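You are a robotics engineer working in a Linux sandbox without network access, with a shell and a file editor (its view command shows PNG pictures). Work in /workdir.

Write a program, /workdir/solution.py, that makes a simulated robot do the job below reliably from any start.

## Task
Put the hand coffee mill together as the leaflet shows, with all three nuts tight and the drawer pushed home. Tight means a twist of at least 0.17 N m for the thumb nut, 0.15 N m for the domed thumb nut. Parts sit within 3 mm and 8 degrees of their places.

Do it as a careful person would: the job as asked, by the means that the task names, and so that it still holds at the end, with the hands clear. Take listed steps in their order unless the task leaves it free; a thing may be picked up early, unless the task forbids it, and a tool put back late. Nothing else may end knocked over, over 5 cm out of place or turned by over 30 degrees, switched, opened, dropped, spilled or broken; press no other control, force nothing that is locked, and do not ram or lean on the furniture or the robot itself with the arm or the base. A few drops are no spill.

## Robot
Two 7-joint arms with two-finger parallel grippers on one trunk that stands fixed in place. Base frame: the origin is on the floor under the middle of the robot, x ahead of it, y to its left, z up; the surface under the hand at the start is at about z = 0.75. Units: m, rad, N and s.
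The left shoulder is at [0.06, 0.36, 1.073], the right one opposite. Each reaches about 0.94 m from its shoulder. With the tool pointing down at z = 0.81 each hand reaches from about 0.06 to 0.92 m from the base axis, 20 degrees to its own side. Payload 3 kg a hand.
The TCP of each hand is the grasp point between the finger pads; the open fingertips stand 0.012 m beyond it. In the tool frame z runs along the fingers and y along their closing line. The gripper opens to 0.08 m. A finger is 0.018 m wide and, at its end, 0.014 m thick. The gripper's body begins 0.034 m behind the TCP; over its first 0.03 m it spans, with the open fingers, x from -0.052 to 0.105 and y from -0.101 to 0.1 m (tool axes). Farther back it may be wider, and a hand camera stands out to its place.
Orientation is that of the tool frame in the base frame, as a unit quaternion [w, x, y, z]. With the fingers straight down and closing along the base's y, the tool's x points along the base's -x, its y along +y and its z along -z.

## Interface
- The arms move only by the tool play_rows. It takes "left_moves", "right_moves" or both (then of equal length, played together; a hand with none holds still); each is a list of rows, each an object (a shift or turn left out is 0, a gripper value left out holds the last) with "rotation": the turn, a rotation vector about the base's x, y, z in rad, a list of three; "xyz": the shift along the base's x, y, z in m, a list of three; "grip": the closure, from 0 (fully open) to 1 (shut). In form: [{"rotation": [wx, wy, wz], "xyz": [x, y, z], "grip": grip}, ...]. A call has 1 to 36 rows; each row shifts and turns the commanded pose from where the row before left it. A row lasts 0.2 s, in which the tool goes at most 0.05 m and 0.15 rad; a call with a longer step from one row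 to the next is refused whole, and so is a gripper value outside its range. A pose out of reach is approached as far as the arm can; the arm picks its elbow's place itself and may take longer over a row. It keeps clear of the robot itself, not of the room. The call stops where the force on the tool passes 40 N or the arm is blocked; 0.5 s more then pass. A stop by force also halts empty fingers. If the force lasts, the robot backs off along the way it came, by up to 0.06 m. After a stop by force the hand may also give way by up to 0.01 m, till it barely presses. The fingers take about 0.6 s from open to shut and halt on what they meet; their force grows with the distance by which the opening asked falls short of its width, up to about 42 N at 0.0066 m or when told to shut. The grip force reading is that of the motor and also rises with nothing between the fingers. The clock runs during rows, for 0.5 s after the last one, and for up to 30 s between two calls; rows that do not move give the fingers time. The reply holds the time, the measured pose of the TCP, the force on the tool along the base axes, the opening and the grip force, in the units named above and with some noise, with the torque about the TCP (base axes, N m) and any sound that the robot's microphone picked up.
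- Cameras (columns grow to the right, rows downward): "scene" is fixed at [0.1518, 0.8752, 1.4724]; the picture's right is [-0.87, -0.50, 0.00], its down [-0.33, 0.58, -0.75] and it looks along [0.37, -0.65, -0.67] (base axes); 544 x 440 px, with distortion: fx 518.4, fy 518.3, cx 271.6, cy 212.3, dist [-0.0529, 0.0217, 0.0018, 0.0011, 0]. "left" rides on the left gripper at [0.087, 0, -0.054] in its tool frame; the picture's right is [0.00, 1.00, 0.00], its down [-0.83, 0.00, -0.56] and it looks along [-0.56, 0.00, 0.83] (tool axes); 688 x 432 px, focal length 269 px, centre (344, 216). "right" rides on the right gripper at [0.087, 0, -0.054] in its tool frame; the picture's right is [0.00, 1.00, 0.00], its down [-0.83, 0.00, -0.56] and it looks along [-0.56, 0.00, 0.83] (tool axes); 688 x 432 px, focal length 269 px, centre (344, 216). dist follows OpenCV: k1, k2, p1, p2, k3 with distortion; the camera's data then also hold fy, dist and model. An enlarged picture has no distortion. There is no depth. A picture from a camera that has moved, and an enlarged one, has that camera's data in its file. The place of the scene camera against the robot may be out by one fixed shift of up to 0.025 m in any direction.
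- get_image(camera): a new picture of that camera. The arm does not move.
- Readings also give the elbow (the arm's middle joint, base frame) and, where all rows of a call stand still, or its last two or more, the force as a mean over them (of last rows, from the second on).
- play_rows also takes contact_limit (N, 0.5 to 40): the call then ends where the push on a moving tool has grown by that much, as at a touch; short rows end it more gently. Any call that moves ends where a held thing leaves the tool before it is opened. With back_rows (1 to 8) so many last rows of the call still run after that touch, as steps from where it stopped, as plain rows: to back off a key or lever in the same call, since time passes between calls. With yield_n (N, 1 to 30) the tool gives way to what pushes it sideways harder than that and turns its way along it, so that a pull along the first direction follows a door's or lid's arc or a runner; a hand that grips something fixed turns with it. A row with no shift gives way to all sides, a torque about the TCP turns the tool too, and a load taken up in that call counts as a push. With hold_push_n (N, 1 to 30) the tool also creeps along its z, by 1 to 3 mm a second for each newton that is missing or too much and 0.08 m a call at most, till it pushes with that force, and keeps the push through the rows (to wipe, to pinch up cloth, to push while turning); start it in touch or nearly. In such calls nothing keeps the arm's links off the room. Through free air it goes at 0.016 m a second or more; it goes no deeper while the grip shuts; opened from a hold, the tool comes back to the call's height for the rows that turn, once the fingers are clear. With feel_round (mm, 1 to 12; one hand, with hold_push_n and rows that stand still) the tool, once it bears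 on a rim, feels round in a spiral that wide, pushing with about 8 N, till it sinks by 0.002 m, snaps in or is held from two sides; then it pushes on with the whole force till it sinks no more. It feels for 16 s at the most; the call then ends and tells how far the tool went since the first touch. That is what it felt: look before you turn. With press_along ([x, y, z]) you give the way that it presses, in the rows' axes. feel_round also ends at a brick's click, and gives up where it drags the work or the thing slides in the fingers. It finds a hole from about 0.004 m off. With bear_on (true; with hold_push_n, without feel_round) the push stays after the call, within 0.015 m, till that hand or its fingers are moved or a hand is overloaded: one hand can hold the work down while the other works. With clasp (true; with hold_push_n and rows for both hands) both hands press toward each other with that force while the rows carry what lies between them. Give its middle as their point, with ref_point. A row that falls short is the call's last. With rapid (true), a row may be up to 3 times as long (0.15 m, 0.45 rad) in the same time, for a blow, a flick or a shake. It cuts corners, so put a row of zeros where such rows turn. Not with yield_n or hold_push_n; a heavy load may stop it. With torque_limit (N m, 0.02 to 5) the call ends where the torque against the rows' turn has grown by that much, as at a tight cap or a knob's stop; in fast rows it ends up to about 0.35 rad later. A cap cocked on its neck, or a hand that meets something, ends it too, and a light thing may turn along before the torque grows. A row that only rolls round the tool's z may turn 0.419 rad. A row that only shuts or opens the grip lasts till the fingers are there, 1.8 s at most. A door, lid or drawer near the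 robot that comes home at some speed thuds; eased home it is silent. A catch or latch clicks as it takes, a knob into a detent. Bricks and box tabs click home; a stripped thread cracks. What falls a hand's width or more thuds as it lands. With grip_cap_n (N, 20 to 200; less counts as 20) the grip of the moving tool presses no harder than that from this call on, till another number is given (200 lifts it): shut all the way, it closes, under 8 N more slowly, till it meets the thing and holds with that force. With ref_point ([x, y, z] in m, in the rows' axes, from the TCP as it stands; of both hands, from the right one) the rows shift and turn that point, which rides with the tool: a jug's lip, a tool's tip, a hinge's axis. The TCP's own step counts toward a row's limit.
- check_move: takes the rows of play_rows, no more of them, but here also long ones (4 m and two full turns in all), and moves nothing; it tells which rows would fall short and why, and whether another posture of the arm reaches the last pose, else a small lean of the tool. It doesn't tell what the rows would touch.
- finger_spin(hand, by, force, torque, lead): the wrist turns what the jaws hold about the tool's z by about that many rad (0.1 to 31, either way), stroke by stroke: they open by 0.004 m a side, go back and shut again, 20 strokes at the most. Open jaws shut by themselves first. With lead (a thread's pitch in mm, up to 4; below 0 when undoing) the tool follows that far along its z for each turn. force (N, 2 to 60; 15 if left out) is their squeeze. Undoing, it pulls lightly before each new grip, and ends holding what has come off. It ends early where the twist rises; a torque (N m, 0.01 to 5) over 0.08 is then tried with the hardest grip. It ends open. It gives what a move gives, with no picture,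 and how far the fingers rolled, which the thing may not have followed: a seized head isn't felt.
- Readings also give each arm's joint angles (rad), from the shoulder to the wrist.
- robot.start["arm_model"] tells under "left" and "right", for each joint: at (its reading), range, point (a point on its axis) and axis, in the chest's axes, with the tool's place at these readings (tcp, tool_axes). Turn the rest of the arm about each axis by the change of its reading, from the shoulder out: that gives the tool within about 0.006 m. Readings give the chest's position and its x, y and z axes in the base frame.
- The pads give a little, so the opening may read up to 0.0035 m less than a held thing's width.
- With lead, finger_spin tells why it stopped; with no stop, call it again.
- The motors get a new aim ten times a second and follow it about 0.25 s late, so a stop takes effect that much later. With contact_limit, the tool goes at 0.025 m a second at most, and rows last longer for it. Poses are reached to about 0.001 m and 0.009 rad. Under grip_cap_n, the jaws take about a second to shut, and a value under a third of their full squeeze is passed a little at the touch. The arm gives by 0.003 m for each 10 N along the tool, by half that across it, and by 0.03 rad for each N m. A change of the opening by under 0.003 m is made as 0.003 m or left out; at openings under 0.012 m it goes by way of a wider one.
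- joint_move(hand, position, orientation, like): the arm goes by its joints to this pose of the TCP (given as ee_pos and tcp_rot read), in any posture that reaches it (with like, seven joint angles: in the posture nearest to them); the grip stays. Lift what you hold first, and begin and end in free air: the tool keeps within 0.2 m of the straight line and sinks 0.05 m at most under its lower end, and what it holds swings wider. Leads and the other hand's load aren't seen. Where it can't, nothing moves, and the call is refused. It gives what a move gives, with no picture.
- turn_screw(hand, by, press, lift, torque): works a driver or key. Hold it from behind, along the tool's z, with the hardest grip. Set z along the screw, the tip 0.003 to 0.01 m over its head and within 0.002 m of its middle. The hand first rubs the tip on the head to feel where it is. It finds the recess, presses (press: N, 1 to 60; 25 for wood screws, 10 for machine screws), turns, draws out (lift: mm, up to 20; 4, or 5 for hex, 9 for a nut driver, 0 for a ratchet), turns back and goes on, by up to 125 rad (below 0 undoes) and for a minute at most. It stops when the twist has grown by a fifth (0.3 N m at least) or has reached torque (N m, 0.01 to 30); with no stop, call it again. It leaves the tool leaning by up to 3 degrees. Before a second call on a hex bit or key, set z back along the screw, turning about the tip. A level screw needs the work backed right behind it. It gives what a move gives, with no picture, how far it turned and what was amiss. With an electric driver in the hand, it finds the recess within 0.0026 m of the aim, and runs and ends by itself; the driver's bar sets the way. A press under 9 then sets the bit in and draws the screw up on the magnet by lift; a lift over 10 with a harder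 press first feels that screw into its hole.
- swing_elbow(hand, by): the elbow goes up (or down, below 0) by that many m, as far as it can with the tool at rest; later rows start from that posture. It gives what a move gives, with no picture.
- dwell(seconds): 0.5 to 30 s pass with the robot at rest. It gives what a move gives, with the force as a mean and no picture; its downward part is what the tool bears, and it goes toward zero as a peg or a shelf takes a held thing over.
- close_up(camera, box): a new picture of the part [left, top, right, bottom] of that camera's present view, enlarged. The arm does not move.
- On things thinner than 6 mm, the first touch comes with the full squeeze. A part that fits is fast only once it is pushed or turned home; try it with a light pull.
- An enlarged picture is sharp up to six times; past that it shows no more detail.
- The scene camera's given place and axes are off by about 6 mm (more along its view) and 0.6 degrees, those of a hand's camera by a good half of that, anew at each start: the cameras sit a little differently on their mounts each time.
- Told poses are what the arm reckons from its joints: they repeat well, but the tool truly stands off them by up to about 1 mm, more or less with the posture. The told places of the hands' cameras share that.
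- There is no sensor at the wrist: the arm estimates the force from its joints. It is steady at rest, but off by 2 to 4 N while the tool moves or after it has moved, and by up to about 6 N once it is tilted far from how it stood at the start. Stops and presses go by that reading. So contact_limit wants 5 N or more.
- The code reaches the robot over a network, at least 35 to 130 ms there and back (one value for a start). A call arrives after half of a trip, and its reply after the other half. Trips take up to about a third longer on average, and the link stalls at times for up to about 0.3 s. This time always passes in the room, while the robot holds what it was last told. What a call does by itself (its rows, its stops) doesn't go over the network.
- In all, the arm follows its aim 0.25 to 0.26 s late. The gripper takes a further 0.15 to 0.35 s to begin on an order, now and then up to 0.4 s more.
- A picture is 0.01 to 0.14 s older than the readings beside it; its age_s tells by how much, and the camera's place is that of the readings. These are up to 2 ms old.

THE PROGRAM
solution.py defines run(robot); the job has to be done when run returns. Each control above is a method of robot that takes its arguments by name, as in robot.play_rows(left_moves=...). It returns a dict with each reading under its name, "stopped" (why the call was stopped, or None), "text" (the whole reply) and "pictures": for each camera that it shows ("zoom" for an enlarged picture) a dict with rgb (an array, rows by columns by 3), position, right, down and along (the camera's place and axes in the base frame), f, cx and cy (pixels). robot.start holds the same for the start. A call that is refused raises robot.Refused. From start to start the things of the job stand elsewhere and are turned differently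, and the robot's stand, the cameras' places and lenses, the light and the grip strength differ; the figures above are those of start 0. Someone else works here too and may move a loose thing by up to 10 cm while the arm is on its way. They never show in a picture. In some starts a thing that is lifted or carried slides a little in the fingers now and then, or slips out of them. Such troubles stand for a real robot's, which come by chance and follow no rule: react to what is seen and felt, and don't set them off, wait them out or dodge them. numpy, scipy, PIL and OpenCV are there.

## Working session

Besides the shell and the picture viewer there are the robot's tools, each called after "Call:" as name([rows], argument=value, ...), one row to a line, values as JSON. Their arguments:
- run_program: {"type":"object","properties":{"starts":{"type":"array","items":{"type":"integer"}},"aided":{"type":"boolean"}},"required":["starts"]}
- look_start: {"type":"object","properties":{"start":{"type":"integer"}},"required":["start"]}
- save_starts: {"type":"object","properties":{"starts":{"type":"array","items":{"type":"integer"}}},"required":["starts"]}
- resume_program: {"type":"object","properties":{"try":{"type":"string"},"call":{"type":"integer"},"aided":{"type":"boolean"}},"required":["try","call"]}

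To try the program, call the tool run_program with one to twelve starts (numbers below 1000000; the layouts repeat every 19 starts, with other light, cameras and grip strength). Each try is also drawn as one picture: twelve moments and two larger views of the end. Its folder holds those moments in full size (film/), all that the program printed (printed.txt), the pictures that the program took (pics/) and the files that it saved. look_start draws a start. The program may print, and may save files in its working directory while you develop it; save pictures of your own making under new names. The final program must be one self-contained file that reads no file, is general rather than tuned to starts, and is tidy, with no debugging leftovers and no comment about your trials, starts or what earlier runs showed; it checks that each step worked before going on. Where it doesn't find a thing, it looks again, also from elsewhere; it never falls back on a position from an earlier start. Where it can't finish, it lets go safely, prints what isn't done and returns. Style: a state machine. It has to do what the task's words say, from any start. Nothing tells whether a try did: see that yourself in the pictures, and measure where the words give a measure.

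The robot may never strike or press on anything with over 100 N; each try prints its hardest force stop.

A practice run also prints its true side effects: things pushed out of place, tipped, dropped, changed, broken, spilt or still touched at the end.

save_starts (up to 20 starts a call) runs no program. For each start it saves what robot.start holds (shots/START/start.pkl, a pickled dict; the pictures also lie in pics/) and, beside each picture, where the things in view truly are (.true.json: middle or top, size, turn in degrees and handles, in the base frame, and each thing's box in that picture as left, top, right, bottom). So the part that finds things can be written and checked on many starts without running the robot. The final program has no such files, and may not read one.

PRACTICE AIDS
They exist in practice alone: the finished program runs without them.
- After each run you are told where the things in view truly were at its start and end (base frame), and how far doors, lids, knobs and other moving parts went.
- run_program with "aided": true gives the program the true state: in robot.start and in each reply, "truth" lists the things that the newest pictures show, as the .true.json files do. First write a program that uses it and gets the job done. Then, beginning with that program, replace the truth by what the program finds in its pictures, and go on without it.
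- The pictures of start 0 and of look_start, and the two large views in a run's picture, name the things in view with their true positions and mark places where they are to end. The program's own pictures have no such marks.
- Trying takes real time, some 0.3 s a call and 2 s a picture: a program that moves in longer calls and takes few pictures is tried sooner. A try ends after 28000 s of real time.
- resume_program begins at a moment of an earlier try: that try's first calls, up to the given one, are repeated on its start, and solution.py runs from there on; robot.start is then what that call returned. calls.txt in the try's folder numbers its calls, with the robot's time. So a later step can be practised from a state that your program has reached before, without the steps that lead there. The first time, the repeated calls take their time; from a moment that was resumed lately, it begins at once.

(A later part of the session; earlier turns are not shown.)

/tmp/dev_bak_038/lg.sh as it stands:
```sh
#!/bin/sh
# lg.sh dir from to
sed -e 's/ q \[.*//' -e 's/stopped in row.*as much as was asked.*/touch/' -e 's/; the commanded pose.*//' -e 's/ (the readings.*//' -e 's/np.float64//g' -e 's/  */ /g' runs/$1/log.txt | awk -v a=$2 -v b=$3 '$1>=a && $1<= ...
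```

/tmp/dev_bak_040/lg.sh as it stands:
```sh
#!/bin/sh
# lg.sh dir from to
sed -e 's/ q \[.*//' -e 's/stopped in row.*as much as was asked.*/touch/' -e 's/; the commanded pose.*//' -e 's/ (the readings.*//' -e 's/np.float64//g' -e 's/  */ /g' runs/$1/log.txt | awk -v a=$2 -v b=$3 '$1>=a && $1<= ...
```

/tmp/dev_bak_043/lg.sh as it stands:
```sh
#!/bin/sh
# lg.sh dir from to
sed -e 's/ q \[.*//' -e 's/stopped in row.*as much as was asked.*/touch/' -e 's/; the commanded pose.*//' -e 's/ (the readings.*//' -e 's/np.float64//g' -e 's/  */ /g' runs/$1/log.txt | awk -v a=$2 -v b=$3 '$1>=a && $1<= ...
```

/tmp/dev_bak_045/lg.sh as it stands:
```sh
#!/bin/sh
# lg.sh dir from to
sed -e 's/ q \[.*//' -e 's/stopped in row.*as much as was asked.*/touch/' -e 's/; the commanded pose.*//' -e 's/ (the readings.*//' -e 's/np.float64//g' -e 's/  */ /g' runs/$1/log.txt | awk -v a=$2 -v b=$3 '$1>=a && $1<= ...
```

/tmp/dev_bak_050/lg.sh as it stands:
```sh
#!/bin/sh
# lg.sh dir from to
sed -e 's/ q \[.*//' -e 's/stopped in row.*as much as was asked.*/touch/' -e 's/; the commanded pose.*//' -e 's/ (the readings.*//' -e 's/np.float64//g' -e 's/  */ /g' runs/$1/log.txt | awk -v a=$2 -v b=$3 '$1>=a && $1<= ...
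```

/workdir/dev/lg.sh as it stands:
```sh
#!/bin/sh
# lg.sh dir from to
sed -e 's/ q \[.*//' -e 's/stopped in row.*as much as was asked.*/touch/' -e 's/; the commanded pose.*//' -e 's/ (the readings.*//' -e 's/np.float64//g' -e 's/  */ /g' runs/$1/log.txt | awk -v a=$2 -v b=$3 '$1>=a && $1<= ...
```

Call:
run_program(starts=[136,137,138,139,140,141,142,143,144,145,146,147])

```text
start 136: the program ran to its end; ended at 1502 s after 835 calls; force stops 11, the hardest at 64 N; side effects: none; picture: runs/050_start136/film.png
truly, at the start (base frame, m): mill case middle [0.664, 0.262, 0.802], turned -85.0 degrees; burr spindle middle [0.655, 0.105, 0.808], turned -68.0 degrees; ring burr middle [0.533, 0.33, 0.765], turned -1.0 degrees; hopper middle [0.692, 0.539, 0.777], turned 176.0 degrees; thrust collar middle [0.766, 0.393, 0.754], turned 95.0 degrees; crank middle [0.72, 0.065, 0.769], turned -95.0 degrees; grounds drawer middle [0.492, 0.065, 0.771], turned -1.0 degrees; thumb nut middle [0.666, -0.007, 0.759], turned 155.0 degrees; thumb nut middle [0.785, 0.035, 0.759], turned 41.0 degrees; domed thumb nut middle [0.573, 0.389, 0.76], turned 84.0 degrees; vanilla syrup middle [0.628, -0.165, 0.816], turned -84.0 degrees; mint syrup middle [0.558, -0.24, 0.816], turned -87.0 degrees; cherry syrup middle [0.718, -0.245, 0.816], turned -98.0 degrees; mill leaflet middle [0.917, 0.26, 0.883], turned -90.0 degrees
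truly, at the end (base frame, m): mill case middle [0.632, 0.224, 0.802], turned -62.0 degrees; burr spindle middle [0.632, 0.223, 0.862], turned -52.0 degrees; ring burr middle [0.631, 0.223, 0.832], turned 119.0 degrees; hopper middle [0.632, 0.223, 0.864], turned 163.0 degrees; thrust collar middle [0.633, 0.223, 0.895], turned 39.0 degrees; crank middle [0.664, 0.254, 0.918], turned 45.0 degrees; grounds drawer middle [0.413, 0.091, 0.821], turned -89.0 degrees; thumb nut middle [0.71, 0.2, 0.85], turned -46.0 degrees; domed thumb nut middle [0.633, 0.223, 0.919], turned -112.0 degrees
 part slipped out of the fingers
crank: the part slipped out of the fingers
crank: the part slipped out of the fingers
domed nut: the domed nut has begun to slide in the fingers
domed nut: the part slipped out of the fingers
drawer: the case is not where it was seen
drawer: the drawer does not go home
drawer: the left arm finds no way
drawer: the left arm was stopped: stopped in row 16 (left hand): the force on the tool passed its limit at 43 N (the readings are from after the stop); the commanded pose is now the measured one
drawer: the left arm was stopped: stopped in row 10 (left hand): the force on the tool passed its limit at 40 N (the readings are from after the stop); the commanded pose is now the measured one
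drawer: the left arm was stopped: stopped in row 14 (left hand): the force on the tool passed its limit at 40 N (the readings are from after the stop); the commanded pose is now the measured one
drawer: the left arm was stopped: stopped in row 17 (left hand): the force on the tool passed its limit at 40 N (the readings are from after the stop); the commanded pose is now the measured one
drawer: the left arm was stopped: stopped in row 22 (left hand): the force on the tool passed its limit at 40 N (the readings are from after the stop); the commanded pose is now the measured one
drawer: the left arm was stopped: stopped in row 22 (left hand): the force on the tool passed its limit at 40 N (the readings are from after the stop); the commanded pose is now the measured one
drawer: the left arm was stopped: stopped in row 22 (left hand): the force on the tool passed its limit at 40 N (the readings are from after the stop); the commanded pose is now the measured one
drawer: the left arm was stopped: stopped in row 22 (left hand): the force on the tool passed its limit at 49 N (the readings are from after the stop); the commanded pose is now the measured one
drawer: the left arm was stopped: stopped in row 23 (left hand): the force on the tool passed its limit at 64 N (the readings are from after the stop); the commanded pose is now the measured one
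drawer: the left arm was stopped: stopped in row 22 (left hand): the force on the tool passed its limit at 40 N (the readings are from after the stop); the commanded pose is now the measured one
drawer: the left arm was stopped: stopped in row 22 (left hand): the force on the tool passed its limit at 46 N (the readings are from after the stop); the commanded pose is now the measured one
Not done: drawer.

start 137: the program ran to its end; ended at 1017 s after 596 calls; force stops 0; side effects: none; picture: runs/050_start137/film.png
truly, at the start (base frame, m): mill case middle [0.695, 0.293, 0.802], turned 57.0 degrees; burr spindle middle [0.625, 0.599, 0.808], turned 93.0 degrees; ring burr middle [0.5, 0.31, 0.765], turned -161.0 degrees; hopper middle [0.429, 0.484, 0.777], turned 103.0 degrees; thrust collar middle [0.529, 0.22, 0.754], turned -83.0 degrees; crank middle [0.621, 0.076, 0.769], turned 99.0 degrees; grounds drawer middle [0.472, 0.026, 0.771], turned 129.0 degrees; thumb nut middle [0.775, 0.089, 0.759], turned -76.0 degrees; thumb nut middle [0.725, 0.098, 0.759], turned 93.0 degrees; domed thumb nut middle [0.464, 0.207, 0.76], turned -128.0 degrees; vanilla syrup middle [0.628, -0.165, 0.816], turned -84.0 degrees; mint syrup middle [0.558, -0.24, 0.816], turned -87.0 degrees; cherry syrup middle [0.718, -0.245, 0.816], turned -98.0 degrees
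truly, at the end (base frame, m): mill case middle [0.676, 0.307, 0.802], turned -18.0 degrees; burr spindle middle [0.677, 0.306, 0.863], turned 66.0 degrees; ring burr middle [0.676, 0.306, 0.832], turned 162.0 degrees; hopper middle [0.677, 0.306, 0.864], turned 27.0 degrees; thrust collar middle [0.677, 0.306, 0.895], turned -18.0 degrees; crank middle [0.72, 0.293, 0.917], turned -17.0 degrees; grounds drawer middle [0.669, 0.288, 0.783], turned -18.0 degrees; thumb nut middle [0.603, 0.269, 0.85], turned -115.0 degrees; thumb nut middle [0.748, 0.344, 0.85], turned 75.0 degrees; domed thumb nut middle [0.678, 0.306, 0.919], turned 28.0 degrees
collar: the part slipped out of the fingers
The mill is put together.

start 138: the program ran to its end; ended at 1194 s after 663 calls; force stops 0; side effects: none; picture: runs/050_start138/film.png
truly, at the start (base frame, m): mill case middle [0.617, 0.328, 0.802], turned 152.0 degrees; burr spindle middle [0.708, 0.544, 0.808], turned -82.0 degrees; ring burr middle [0.615, 0.507, 0.765], turned -117.0 degrees; hopper middle [0.535, 0.667, 0.777], turned -180.0 degrees; thrust collar middle [0.528, 0.469, 0.754], turned 42.0 degrees; crank middle [0.655, -0.032, 0.769], turned 22.0 degrees; grounds drawer middle [0.574, 0.121, 0.771], turned 131.0 degrees; thumb nut middle [0.709, 0.17, 0.759], turned -158.0 degrees; thumb nut middle [0.709, 0.039, 0.759], turned -53.0 degrees; domed thumb nut middle [0.452, 0.155, 0.76], turned -129.0 degrees; vanilla syrup middle [0.578, -0.115, 0.816], turned -84.0 degrees; mint syrup middle [0.508, -0.19, 0.816], turned -87.0 degrees; cherry syrup middle [0.668, -0.195, 0.816], turned -98.0 degrees
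truly, at the end (base frame, m): mill case middle [0.588, 0.319, 0.802], turned 180.0 degrees; burr spindle middle [0.588, 0.319, 0.862], turned -8.0 degrees; ring burr middle [0.589, 0.32, 0.832], turned 180.0 degrees; hopper middle [0.588, 0.319, 0.864], turned -135.0 degrees; thrust collar middle [0.588, 0.319, 0.895], turned -34.0 degrees; crank middle [0.544, 0.32, 0.918], turned 179.0 degrees; grounds drawer middle [0.589, 0.339, 0.783], turned 180.0 degrees; thumb nut middle [0.647, 0.377, 0.85], turned 42.0 degrees; thumb nut middle [0.53, 0.262, 0.85], turned -73.0 degrees; domed thumb nut middle [0.587, 0.319, 0.919], turned 134.0 degrees; syrup stand middle [0.563, -0.38, 0.767], turned -90.0 degrees
case: the part slipped out of the fingers
case: the part slipped out of the fingers
case: the part slipped out of the fingers
The mill is put together.

start 139: the program ran to its end; ended at 1018 s after 608 calls; force stops 0; side effects: none; picture: runs/050_start139/film.png
truly, at the start (base frame, m): mill case middle [0.637, 0.263, 0.802], turned 174.0 degrees; burr spindle middle [0.763, 0.351, 0.808], turned 81.0 degrees; ring burr middle [0.601, 0.442, 0.765], turned 147.0 degrees; hopper middle [0.658, 0.597, 0.777], turned 120.0 degrees; thrust collar middle [0.51, 0.36, 0.754], turned 87.0 degrees; crank middle [0.706, 0.038, 0.769], turned 77.0 degrees; grounds drawer middle [0.356, 0.166, 0.771], turned -57.0 degrees; thumb nut middle [0.427, 0.376, 0.759], turned 166.0 degrees; thumb nut middle [0.593, 0.109, 0.759], turned 106.0 degrees; domed thumb nut middle [0.483, 0.093, 0.76], turned -20.0 degrees; vanilla syrup middle [0.628, -0.165, 0.816], turned -84.0 degrees; mint syrup middle [0.558, -0.24, 0.816], turned -87.0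 degrees
truly, at the end (base frame, m): mill case middle [0.64, 0.264, 0.802], turned -171.0 degrees; burr spindle middle [0.639, 0.264, 0.862], turned 92.0 degrees; ring burr middle [0.64, 0.263, 0.832], turned -172.0 degrees; hopper middle [0.64, 0.264, 0.864], turned 53.0 degrees; thrust collar middle [0.64, 0.263, 0.895], turned -23.0 degrees; crank middle [0.596, 0.257, 0.918], turned -172.0 degrees; grounds drawer middle [0.636, 0.283, 0.783], turned -171.0 degrees; thumb nut middle [0.591, 0.198, 0.85], turned 93.0 degrees; thumb nut middle [0.688, 0.33, 0.85], turned -85.0 degrees; domed thumb nut middle [0.639, 0.263, 0.919], turned -28.0 degrees
hopper: the part slipped out of the fingers
drawer: the part slipped out of the fingers
The mill is put together.

start 140: the program ran to its end; ended at 1325 s after 721 calls; force stops 0; side effects: none; picture: runs/050_start140/film.png
truly, at the start (base frame, m): mill case middle [0.664, 0.305, 0.802], turned -91.0 degrees; burr spindle middle [0.491, 0.161, 0.808], turned 61.0 degrees; ring burr middle [0.405, 0.332, 0.765], turned 172.0 degrees; hopper middle [0.556, 0.62, 0.777], turned -159.0 degrees; thrust collar middle [0.493, 0.505, 0.754], turned 127.0 degrees; crank middle [0.602, 0.159, 0.769], turned 14.0 degrees; grounds drawer middle [0.536, 0.014, 0.771], turned -82.0 degrees; thumb nut middle [0.698, 0.181, 0.759], turned -101.0 degrees; thumb nut middle [0.532, 0.359, 0.759], turned 137.0 degrees; domed thumb nut middle [0.662, 0.425, 0.76], turned 1.0 degrees; vanilla syrup middle [0.578, -0.115, 0.816], turned -84.0 degrees; mint syrup middle [0.508, -0.19, 0.816], turned -87.0 degrees; cherry syrup middle [0.668, -0.195, 0.816], turned -98.0 degrees
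truly, at the end (base frame, m): mill case middle [0.568, 0.311, 0.802], turned -47.0 degrees; burr spindle middle [0.568, 0.31, 0.862], turned 36.0 degrees; ring burr middle [0.569, 0.311, 0.832], turned 133.0 degrees; hopper middle [0.568, 0.31, 0.864], turned 178.0 degrees; thrust collar middle [0.568, 0.31, 0.895], turned 110.0 degrees; crank middle [0.598, 0.278, 0.918], turned -47.0 degrees; grounds drawer middle [0.554, 0.298, 0.783], turned -47.0 degrees; thumb nut middle [0.486, 0.314, 0.85], turned 138.0 degrees; thumb nut middle [0.65, 0.308, 0.85], turned 90.0 degrees; domed thumb nut middle [0.569, 0.31, 0.919], turned 141.0 degrees; syrup stand middle [0.563, -0.38, 0.767], turned -90.0 degrees
The mill is put together.

start 141: the program ran to its end; ended at 1135 s after 628 calls; force stops 0; side effects: none; picture: runs/050_start141/film.png
truly, at the start (base frame, m): mill case middle [0.653, 0.28, 0.802], turned -175.0 degrees; burr spindle middle [0.664, 0.585, 0.808], turned 23.0 degrees; ring burr middle [0.4, 0.496, 0.765], turned -156.0 degrees; hopper middle [0.552, 0.527, 0.777], turned 106.0 degrees; thrust collar middle [0.392, 0.213, 0.754], turned -82.0 degrees; crank middle [0.74, 0.078, 0.769], turned -101.0 degrees; grounds drawer middle [0.571, 0.037, 0.771], turned -49.0 degrees; thumb nut middle [0.473, 0.291, 0.759], turned -128.0 degrees; thumb nut middle [0.868, 0.042, 0.759], turned 15.0 degrees; domed thumb nut middle [0.528, 0.368, 0.76], turned -127.0 degrees; vanilla syrup middle [0.578, -0.115, 0.816], turned -84.0 degrees; mint syrup middle [0.508, -0.19, 0.816], turned -87.0 degrees; cherry syrup middle [0.668, -0.195, 0.816], turned -98.0 degrees
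truly, at the end (base frame, m): mill case middle [0.599, 0.281, 0.802], turned -159.0 degrees; burr spindle middle [0.599, 0.28, 0.862], turned -165.0 degrees; ring burr middle [0.599, 0.281, 0.832], turned -159.0 degrees; hopper middle [0.598, 0.281, 0.864], turned 66.0 degrees; thrust collar middle [0.599, 0.28, 0.895], turned -133.0 degrees; crank middle [0.557, 0.264, 0.918], turned -159.0 degrees; grounds drawer middle [0.592, 0.299, 0.783], turned -159.0 degrees; thumb nut middle [0.566, 0.205, 0.85], turned -160.0 degrees; thumb nut middle [0.632, 0.356, 0.85], turned -168.0 degrees; domed thumb nut middle [0.598, 0.28, 0.919], turned -25.0 degrees; syrup stand middle [0.563, -0.38, 0.767], turned -90.0 degrees
The mill is put together.

start 142: the program ran to its end; ended at 1048 s after 570 calls; force stops 0; side effects: none; picture: runs/050_start142/film.png
truly, at the start (base frame, m): mill case middle [0.723, 0.198, 0.802], turned 180.0 degrees; burr spindle middle [0.481, 0.362, 0.808], turned -2.0 degrees; ring burr middle [0.582, 0.101, 0.765], turned -14.0 degrees; hopper middle [0.735, 0.598, 0.777], turned -10.0 degrees; thrust collar middle [0.685, 0.444, 0.754], turned 11.0 degrees; crank middle [0.741, -0.005, 0.769], turned 42.0 degrees; grounds drawer middle [0.456, -0.057, 0.771], turned -168.0 degrees; thumb nut middle [0.531, 0.238, 0.759], turned 32.0 degrees; thumb nut middle [0.6, -0.035, 0.759], turned -155.0 degrees; domed thumb nut middle [0.72, 0.08, 0.76], turned 45.0 degrees; vanilla syrup middle [0.628, -0.165, 0.816], turned -84.0 degrees; cherry syrup middle [0.718, -0.245, 0.816], turned -98.0 degrees; mint syrup middle [0.558, -0.24, 0.816], turned -87.0 degrees; syrup stand middle [0.613, -0.43, 0.767],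 turned -90.0 degrees; syrup leaflet middle [0.917, -0.4, 0.883], turned -90.0 degrees
truly, at the end (base frame, m): mill case middle [0.691, 0.194, 0.802], turned -144.0 degrees; burr spindle middle [0.691, 0.194, 0.862], turned -150.0 degrees; ring burr middle [0.691, 0.193, 0.832], turned 37.0 degrees; hopper middle [0.691, 0.194, 0.864], turned -99.0 degrees; thrust collar middle [0.691, 0.193, 0.895], turned -2.0 degrees; crank middle [0.655, 0.167, 0.918], turned -144.0 degrees; grounds drawer middle [0.679, 0.209, 0.783], turned -144.0 degrees; thumb nut middle [0.679, 0.113, 0.85], turned -78.0 degrees; thumb nut middle [0.704, 0.275, 0.85], turned 163.0 degrees; domed thumb nut middle [0.691, 0.193, 0.919], turned 4.0 degrees
The mill is put together.

start 143: the program ran to its end; ended at 1062 s after 588 calls; force stops 0; side effects: none; picture: runs/050_start143/film.png
truly, at the start (base frame, m): mill case middle [0.477, 0.32, 0.802], turned 66.0 degrees; burr spindle middle [0.635, 0.338, 0.808], turned 35.0 degrees; ring burr middle [0.578, 0.495, 0.765], turned 65.0 degrees; hopper middle [0.567, 0.638, 0.777], turned 164.0 degrees; thrust collar middle [0.697, 0.328, 0.754], turned 158.0 degrees; crank middle [0.634, 0.175, 0.769], turned -64.0 degrees; grounds drawer middle [0.532, 0.03, 0.771], turned -81.0 degrees; thumb nut middle [0.406, 0.469, 0.759], turned 98.0 degrees; thumb nut middle [0.418, 0.158, 0.759], turned -83.0 degrees; domed thumb nut middle [0.696, 0.057, 0.76], turned 70.0 degrees; vanilla syrup middle [0.578, -0.115, 0.816], turned -84.0 degrees; mint syrup middle [0.508, -0.19, 0.816], turned -87.0 degrees; cherry syrup middle [0.668, -0.195, 0.816], turned -98.0 degrees
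truly, at the end (base frame, m): mill case middle [0.48, 0.323, 0.802], turned 19.0 degrees; burr spindle middle [0.481, 0.324, 0.863], turned 13.0 degrees; ring burr middle [0.48, 0.323, 0.832], turned 20.0 degrees; hopper middle [0.481, 0.324, 0.864], turned -116.0 degrees; thrust collar middle [0.481, 0.324, 0.895], turned 76.0 degrees; crank middle [0.524, 0.339, 0.917], turned 20.0 degrees; grounds drawer middle [0.486, 0.305, 0.783], turned 19.0 degrees; thumb nut middle [0.444, 0.249, 0.85], turned 32.0 degrees; thumb nut middle [0.515, 0.397, 0.85], turned -32.0 degrees; domed thumb nut middle [0.482, 0.324, 0.919], turned 90.0 degrees; syrup stand middle [0.563, -0.38, 0.767], turned -90.0 degrees
The mill is put together.

start 144: the program ran to its end; ended at 1118 s after 664 calls; force stops 0; side effects: none; picture: runs/050_start144/film.png
truly, at the start (base frame, m): mill case middle [0.501, 0.2, 0.802], turned -36.0 degrees; burr spindle middle [0.661, 0.185, 0.808], turned -13.0 degrees; ring burr middle [0.548, 0.358, 0.765], turned 151.0 degrees; hopper middle [0.648, 0.518, 0.777], turned 3.0 degrees; thrust collar middle [0.444, 0.381, 0.754], turned -127.0 degrees; crank middle [0.788, 0.001, 0.769], turned -2.0 degrees; grounds drawer middle [0.584, -0.015, 0.771], turned -28.0 degrees; thumb nut middle [0.711, 0.08, 0.759], turned -140.0 degrees; thumb nut middle [0.722, 0.281, 0.759], turned -88.0 degrees; domed thumb nut middle [0.65, 0.269, 0.76], turned 163.0 degrees; vanilla syrup middle [0.628, -0.165, 0.816], turned -84.0 degrees; mint syrup middle [0.558, -0.24, 0.816], turned -87.0 degrees; cherry syrup middle [0.718, -0.245, 0.816], turned -98.0 degrees
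truly, at the end (base frame, m): mill case middle [0.505, 0.2, 0.802], turned -33.0 degrees; burr spindle middle [0.505, 0.2, 0.862], turned -39.0 degrees; ring burr middle [0.504, 0.2, 0.832], turned 147.0 degrees; hopper middle [0.505, 0.2, 0.864], turned 12.0 degrees; thrust collar middle [0.505, 0.2, 0.895], turned -130.0 degrees; crank middle [0.543, 0.176, 0.918], turned -33.0 degrees; grounds drawer middle [0.494, 0.184, 0.783], turned -33.0 degrees; thumb nut middle [0.424, 0.183, 0.85], turned 180.0 degrees; thumb nut middle [0.585, 0.217, 0.85], turned -112.0 degrees; domed thumb nut middle [0.506, 0.2, 0.919], turned -11.0 degrees
hopper: the part slipped out of the fingers
hopper: the part slipped out of the fingers
domed nut: the domed nut has begun to slide in the fingers
domed nut: the part slipped out of the fingers
The mill is put together.

start 145: the program ran to its end; ended at 1193 s after 684 calls; force stops 0; side effects: none; picture: runs/050_start145/film.png
truly, at the start (base frame, m): mill case middle [0.674, 0.264, 0.802], turned -91.0 degrees; burr spindle middle [0.66, 0.425, 0.808], turned -68.0 degrees; ring burr middle [0.517, 0.307, 0.765], turned 50.0 degrees; hopper middle [0.47, 0.475, 0.777], turned -114.0 degrees; thrust collar middle [0.595, 0.62, 0.754], turned 26.0 degrees; crank middle [0.562, 0.144, 0.769], turned -174.0 degrees; grounds drawer middle [0.575, -0.048, 0.771], turned -110.0 degrees; thumb nut middle [0.618, 0.052, 0.759], turned -152.0 degrees; thumb nut middle [0.378, 0.188, 0.759], turned -50.0 degrees; domed thumb nut middle [0.693, 0.153, 0.76], turned 162.0 degrees; vanilla syrup middle [0.628, -0.165, 0.816], turned -84.0 degrees; mint syrup middle [0.558, -0.24, 0.816], turned -87.0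 degrees
truly, at the end (base frame, m): mill case middle [0.645, 0.259, 0.802], turned -43.0 degrees; burr spindle middle [0.646, 0.259, 0.863], turned 41.0 degrees; ring burr middle [0.645, 0.259, 0.832], turned 137.0 degrees; hopper middle [0.646, 0.258, 0.864], turned -178.0 degrees; thrust collar middle [0.646, 0.258, 0.895], turned -16.0 degrees; crank middle [0.679, 0.228, 0.917], turned -42.0 degrees; grounds drawer middle [0.631, 0.246, 0.783], turned -43.0 degrees; thumb nut middle [0.727, 0.262, 0.85], turned 159.0 degrees; thumb nut middle [0.563, 0.257, 0.85], turned -62.0 degrees; domed thumb nut middle [0.647, 0.258, 0.919], turned -178.0 degrees
ring burr: the part slipped out of the fingers
crank: the part slipped out of the fingers
The mill is put together.

start 146: the program ran to its end; ended at 1003 s after 592 calls; force stops 0; side effects: none; picture: runs/050_start146/film.png
truly, at the start (base frame, m): mill case middle [0.662, 0.209, 0.802], turned -88.0 degrees; burr spindle middle [0.677, 0.533, 0.808], turned 12.0 degrees; ring burr middle [0.489, 0.223, 0.765], turned 159.0 degrees; hopper middle [0.594, 0.471, 0.777], turned 91.0 degrees; thrust collar middle [0.538, 0.296, 0.754], turned 52.0 degrees; crank middle [0.731, 0.031, 0.769], turned 79.0 degrees; grounds drawer middle [0.518, 0.02, 0.771], turned -78.0 degrees; thumb nut middle [0.544, 0.112, 0.759], turned 34.0 degrees; thumb nut middle [0.541, 0.349, 0.759], turned -90.0 degrees; domed thumb nut middle [0.822, -0.082, 0.76], turned 71.0 degrees; vanilla syrup middle [0.628, -0.165, 0.816], turned -84.0 degrees; mint syrup middle [0.558, -0.24, 0.816], turned -87.0 degrees; cherry syrup middle [0.718, -0.245, 0.816], turned -98.0 degrees
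truly, at the end (base frame, m): mill case middle [0.669, 0.204, 0.802], turned -59.0 degrees; burr spindle middle [0.67, 0.203, 0.863], turned -155.0 degrees; ring burr middle [0.67, 0.203, 0.832], turned -58.0 degrees; hopper middle [0.67, 0.203, 0.864], turned 166.0 degrees; thrust collar middle [0.67, 0.203, 0.895], turned -5.0 degrees; crank middle [0.693, 0.165, 0.917], turned -59.0 degrees; grounds drawer middle [0.653, 0.194, 0.783], turned -59.0 degrees; thumb nut middle [0.749, 0.184, 0.85], turned -15.0 degrees; thumb nut middle [0.59, 0.224, 0.85], turned -104.0 degrees; domed thumb nut middle [0.671, 0.202, 0.919], turned -72.0 degrees
case: the part slipped out of the fingers
The mill is put together.

start 147: the program ran to its end; ended at 1042 s after 625 calls; force stops 0; side effects: none; picture: runs/050_start147/film.png
truly, at the start (base frame, m): mill case middle [0.663, 0.36, 0.802], turned -90.0 degrees; burr spindle middle [0.51, 0.443, 0.808], turned -137.0 degrees; ring burr middle [0.593, 0.218, 0.765], turned 131.0 degrees; hopper middle [0.62, 0.716, 0.777], turned 170.0 degrees; thrust collar middle [0.762, 0.514, 0.754], turned 95.0 degrees; crank middle [0.709, 0.212, 0.769], turned 165.0 degrees; grounds drawer middle [0.519, 0.042, 0.771], turned -180.0 degrees; thumb nut middle [0.496, 0.174, 0.759], turned 66.0 degrees; thumb nut middle [0.53, 0.371, 0.759], turned 117.0 degrees; domed thumb nut middle [0.424, 0.216, 0.76], turned 179.0 degrees; vanilla syrup middle [0.628, -0.065, 0.816], turned -84.0 degrees; mint syrup middle [0.558, -0.14, 0.816], turned -87.0 degrees; cherry syrup middle [0.718, -0.145, 0.816], turned -98.0 degrees
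truly, at the end (base frame, m): mill case middle [0.657, 0.36, 0.802], turned -28.0 degrees; burr spindle middle [0.658, 0.36, 0.862], turned 145.0 degrees; ring burr middle [0.657, 0.361, 0.832], turned -28.0 degrees; hopper middle [0.658, 0.36, 0.864], turned -164.0 degrees; thrust collar middle [0.658, 0.36, 0.895], turned 64.0 degrees; crank middle [0.697, 0.339, 0.918], turned -29.0 degrees; grounds drawer middle [0.648, 0.343, 0.783], turned -28.0 degrees; thumb nut middle [0.736, 0.384, 0.85], turned 59.0 degrees; thumb nut middle [0.578, 0.337, 0.85], turned 174.0 degrees; domed thumb nut middle [0.659, 0.36, 0.919], turned -50.0 degrees
The mill is put together.
```

```bash
cd /workdir; grep -n "TIGHTEN domed\|PLAN drawer" runs/050_start136/log.txt | head -5; sh dev/lg.sh 050_start136 1180 1420 210 | grep -v "match dome\|sight_case case met 0.[789]"
```

```text
340: 949.7 c548 TIGHTEN domed nut
435:1308.6 c751 PLAN drawer
442:1360.1 c774 PLAN drawer
472:1397.3 c801 PLAN drawer
476:1424.2 c810 PLAN drawer
1184.8 c667 fit d182 sight_crank crank met 0.65 d [ 0.3 0.1 -0.3] [-0.5 0.1 0.7] rel [0.9 -0.2 149.9] y-176.3 t0.6
1191.8 c674 fit d185 sight_crank crank met 0.78 d [0.6 0.1 0.1] [-0.4 0.4 0.2] rel [1.1 0.3 150.1] y136.6 t0.0
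1199.0 c681 fit d188 sight_crank crank met 0.72 d [ 0.4 -0.2 -0.3] [-0.2 0.6 -0.7] rel [1.6 0.5 149.7] y82.7 t0.6
1206.3 c688 fit d191 sight_crank crank met 0.83 d [ 0.1 -0.1 -0.2] [ 0.3 0.2 -0. ] rel [1.7 0.5 149.6] y24.7 t0.8
1212.8 c695 fit d194 sight_crank crank met 0.64 d [-0.2 -0.5 0.4] [0.4 0.2 0.3] rel [2.0 0.0 149.9] y3.5 t1.1
1219.7 c702 fit d197 sight_crank crank met 0.65 d [ 0.3 0. -0.3] [0.2 0.2 0.6] rel [2.1 0.3 149.7] y0.6 t1.3
1222.3 c703 PLAN domed nut
1222.3 c703 move right drawer at [490.7 21.1 749.9] y-1.2 t0.1 h1.6>0.6 lean -0.45>-0.45 fit cpu 0.3
1222.3 c703 GRASP drawer
1235.0 c706 call joint_move 5.2s None 
1244.7 c712 call swing_elbow 1.2s None 
1251.1 c715 call swing_elbow 1.3s None 
1251.1 c716 calib right [ 1.81 -4.2 1.96] [-0.004 0.0015 -0.0021] met 0.68 [633.8 232.6 750.5] y-55.4 t0.0
1261.5 c721 fit d199 match drawer met 0.73 d [-0.6 0.5 0. ] [ 0.2 0. -0.3] [490.0 21.5 749.9] y-1.5 t0.2
1264.1 c723 feel short -1.4 F [0.3, 0.1, -3.6] side [-0.9 0.5 -1.4]
1268.0 c727 grip 4.4 42.7
1269.0 c729 fit d200 match drawer met 0.68 d [-1. 0.1 0.5] [ 0.5 -0. -0.3] [487.9 21.5 770.4] y-1.7 t0.5
1269.0 c729 CARRY drawer
1271.3 c730 SEAT drawer
1271.3 c731 fit d201 match drawer met 0.68 d [-0.3 0.5 -0.5] [ 0.2 -0.3 0. ] [467.5 116.5 769.5] y-55.2 t0.8
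1280.3 c741 track [ 1.19 0.89 -0.4 1.7 0.69 0.25 -0.26] real [ 1.22 0.74 -0.34 1.97 0.74 0.11 -0.33]
1280.3 c741 feel short 70.1 F [-1.1, -1.0, -2.5] side [-57.8 -39.6 -0.9]
1286.3 c742 call play_rows 6.0s stopped in row 2 (right hand): it sank and bears again, or is held from two sides
1286.3 c742 wriggle short 49.4 F [-0.1, -1.5, -3.8] side [-37.6 -32.4 0.2]
1287.7 c743 track [ 1.05 0.85 -0.27 1.7 0.66 0.26 -0.47] real [ 1.05 0.76 -0.22 1.87 0.69 0.17 -0.52]
1287.7 c743 feel short 40.1 F [-1.7, 2.4, -4.1] side [-34. -21.4 -0.5]
1294.4 c744 call play_rows 6.7s stopped in row 2 (right hand): it sank and bears again, or is held from two sides
1294.4 c744 wriggle short 29.1 F [-2.0, 0.4, -3.8] side [-23.3 -17.5 -0.7]
1295.5 c745 feel short 27.2 F [-2.5, 1.4, -3.8] side [-22.7 -15.1 -0.1]
1303.8 c746 call play_rows 8.3s stopped in row 2 (right hand): it sank and bears again, or is held from two sides
1303.8 c746 wriggle short 8.6 F [0.7, 0.6, -4.3] side [-6.9 -5.3 3. ]
1304.9 c747 feel short 7.6 F [-0.3, 0.5, -3.9] side [-6.4 -4.1 -0.7]
1306.1 c748 grip 14.4 0.1
1308.6 c750 CHECK drawer
1308.6 c751 fit d202 sight_case case met 0.31 d [-1.8 0.6 1. ] [-0. 0. -0.9] [632.4 233.8 751.2] y-56.4 t0.0
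1308.6 c751 fit d203 sight_case case met 0.30 d [ 0.2 -0.9 1. ] [ 0. 0. -0.2] [634.4 232.3 751.2] y-55.7 t0.0
1308.6 c751 SETBACK the case is not where it was seen
1308.6 c751 RECOVER drawer
1308.6 c751 PLAN drawer
1308.6 c751 FIND drawer
1315.5 c753 call joint_move 3.3s None 
1337.9 c766 spot case 0.26 [653.6 250.5 749.2] y114.9 t0.0 | 0.11 [682.8 264.2 749.6] y114.8 t0.0 | 0.06 [612.4 419.4 750.9] y0.4 t0.1 tint [[0.25, -0.29], [0.34, -0.12]]
1337.9 c766 orient [653.6 250.5 749.2] y-65.1 t0.0 tops [0.52, 0.5] fronts [26, -27, -8, -17]
1360.1 c774 calib left [-1.32 2.92 -4.65] [0.0038 0.0088 0.0022] met 0.68 [653.5 250.1 749.9] y-65.0 t0.0
1360.1 c774 orient [653.5 250.1 749.9] y-65.0 t0.0 tops [0.68, 0.59] fronts [62, -22, 0, -15]
1360.1 c774 PLAN drawer
1360.1 c774 PUSH drawer
1374.7 c777 call swing_elbow 1.3s None 
1374.7 c779 fit d205 match drawer met 0.19 d [ 1.5 -0.3 -0.1] [ 0.2 0.1 -1.9] rel [0.9 -130.4 12.7] y18.3 t0.2
1374.7 c779 fit d206 match drawer met 0.20 d [ 0.8 -1.2 2.9] [-0.3 -1.1 -2. ] rel [1.4 -131.4 15.7] y18.2 t1.1
1374.7 c780 fit d207 match drawer met 0.39 d [-2.3 3.4 -0.8] [-1.7 1.5 -2. ] rel [-4.0 -64.9 12.0] y-1.9 t2.3
1378.5 c782 track [ 0.6 0.94 0.28 1.53 -0.98 0.42 1.15] real [ 0.67 0.71 0.18 1.86 -1.14 0.31 1.42]
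1378.5 c782 feel short 84.4 F [-0.7, -0.4, 2.7] side [-72.5 -39.8 16.6]
1381.1 c786 fit d209 match drawer met 0.18 d [ 0.1 -0.4 0.6] [ 0. -0.3 0.4] rel [0.4 -147.6 13.4] y0.4 t0.3
1381.1 c786 fit d210 match drawer met 0.21 d [ 1. -1.7 2.8] [ 1.1 -0. 1.3] rel [1.9 -147.4 15.6] y1.3 t1.1
1381.1 c787 fit d211 match drawer met 0.38 d [-4.9 1.9 -2.1] [-0.5 1.1 0.7] rel [-3.8 -67.9 10.7] y0.7 t1.2
1386.9 c789 track [ 0.61 0.94 0.26 1.52 -0.97 0.41 1.14] real [ 0.68 0.81 0.19 1.74 -1.07 0.33 1.33]
1386.9 c789 feel short 59.5 F [-0.4, -0.1, -3.7] side [-54.4 -24.2 -0.8]
1390.0 c793 fit d213 match drawer met 0.20 d [ 1.4 -0. -0.1] [-0. 0.4 0.5] rel [0.6 -119.5 12.7] y0.5 t0.4
1390.0 c793 fit d214 match drawer met 0.21 d [-0.9 0.1 2.4] [1.8 0.8 0.7] rel [-0.5 -121.5 15.2] y0.7 t2.0
1390.0 c794 fit d215 match drawer met 0.30 d [-1.9 -1.2 -0.8] [-1.3 0.8 5.7] rel [0.2 -66.5 12.0] y5.7 t1.5
1394.5 c796 track [ 0.62 0.95 0.25 1.5 -0.92 0.41 1.07] real [ 0.68 0.81 0.17 1.75 -1.02 0.3 1.27]
1394.5 c796 feel short 63.8 F [-0.4, -0.1, -2.6] side [-57.7 -27.3 -0.6]
1397.3 c800 fit d217 match drawer met 0.19 d [ 0.1 -0.3 0.4] [ 0.7 -0.2 -0.5] rel [0.3 -122.1 13.2] y-0.5 t0.7
1397.3 c800 fit d218 match drawer met 0.21 d [-0.1 -0.4 2.9] [ 1.4 -0. 0.9] rel [0.4 -122.3 15.7] y0.9 t1.4
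1397.3 c801 fit d219 match drawer met 0.30 d [-0.9 -1.2 -0.4] [-2.2 -3.2 0.2] rel [0.6 -65.5 12.4] y0.1 t3.9
1397.3 c801 SETBACK the drawer does not go home
1397.3 c801 RECOVER drawer
1397.3 c801 PLAN drawer
1397.3 c801 FIND drawer
1411.9 c806 make_out d220 drawer met 0.70 ev 1017 [551.0 198.2 763.1] y-63.7 t0.1 -> [566.2 143.6 754.2] y-17.8 t7.5
```

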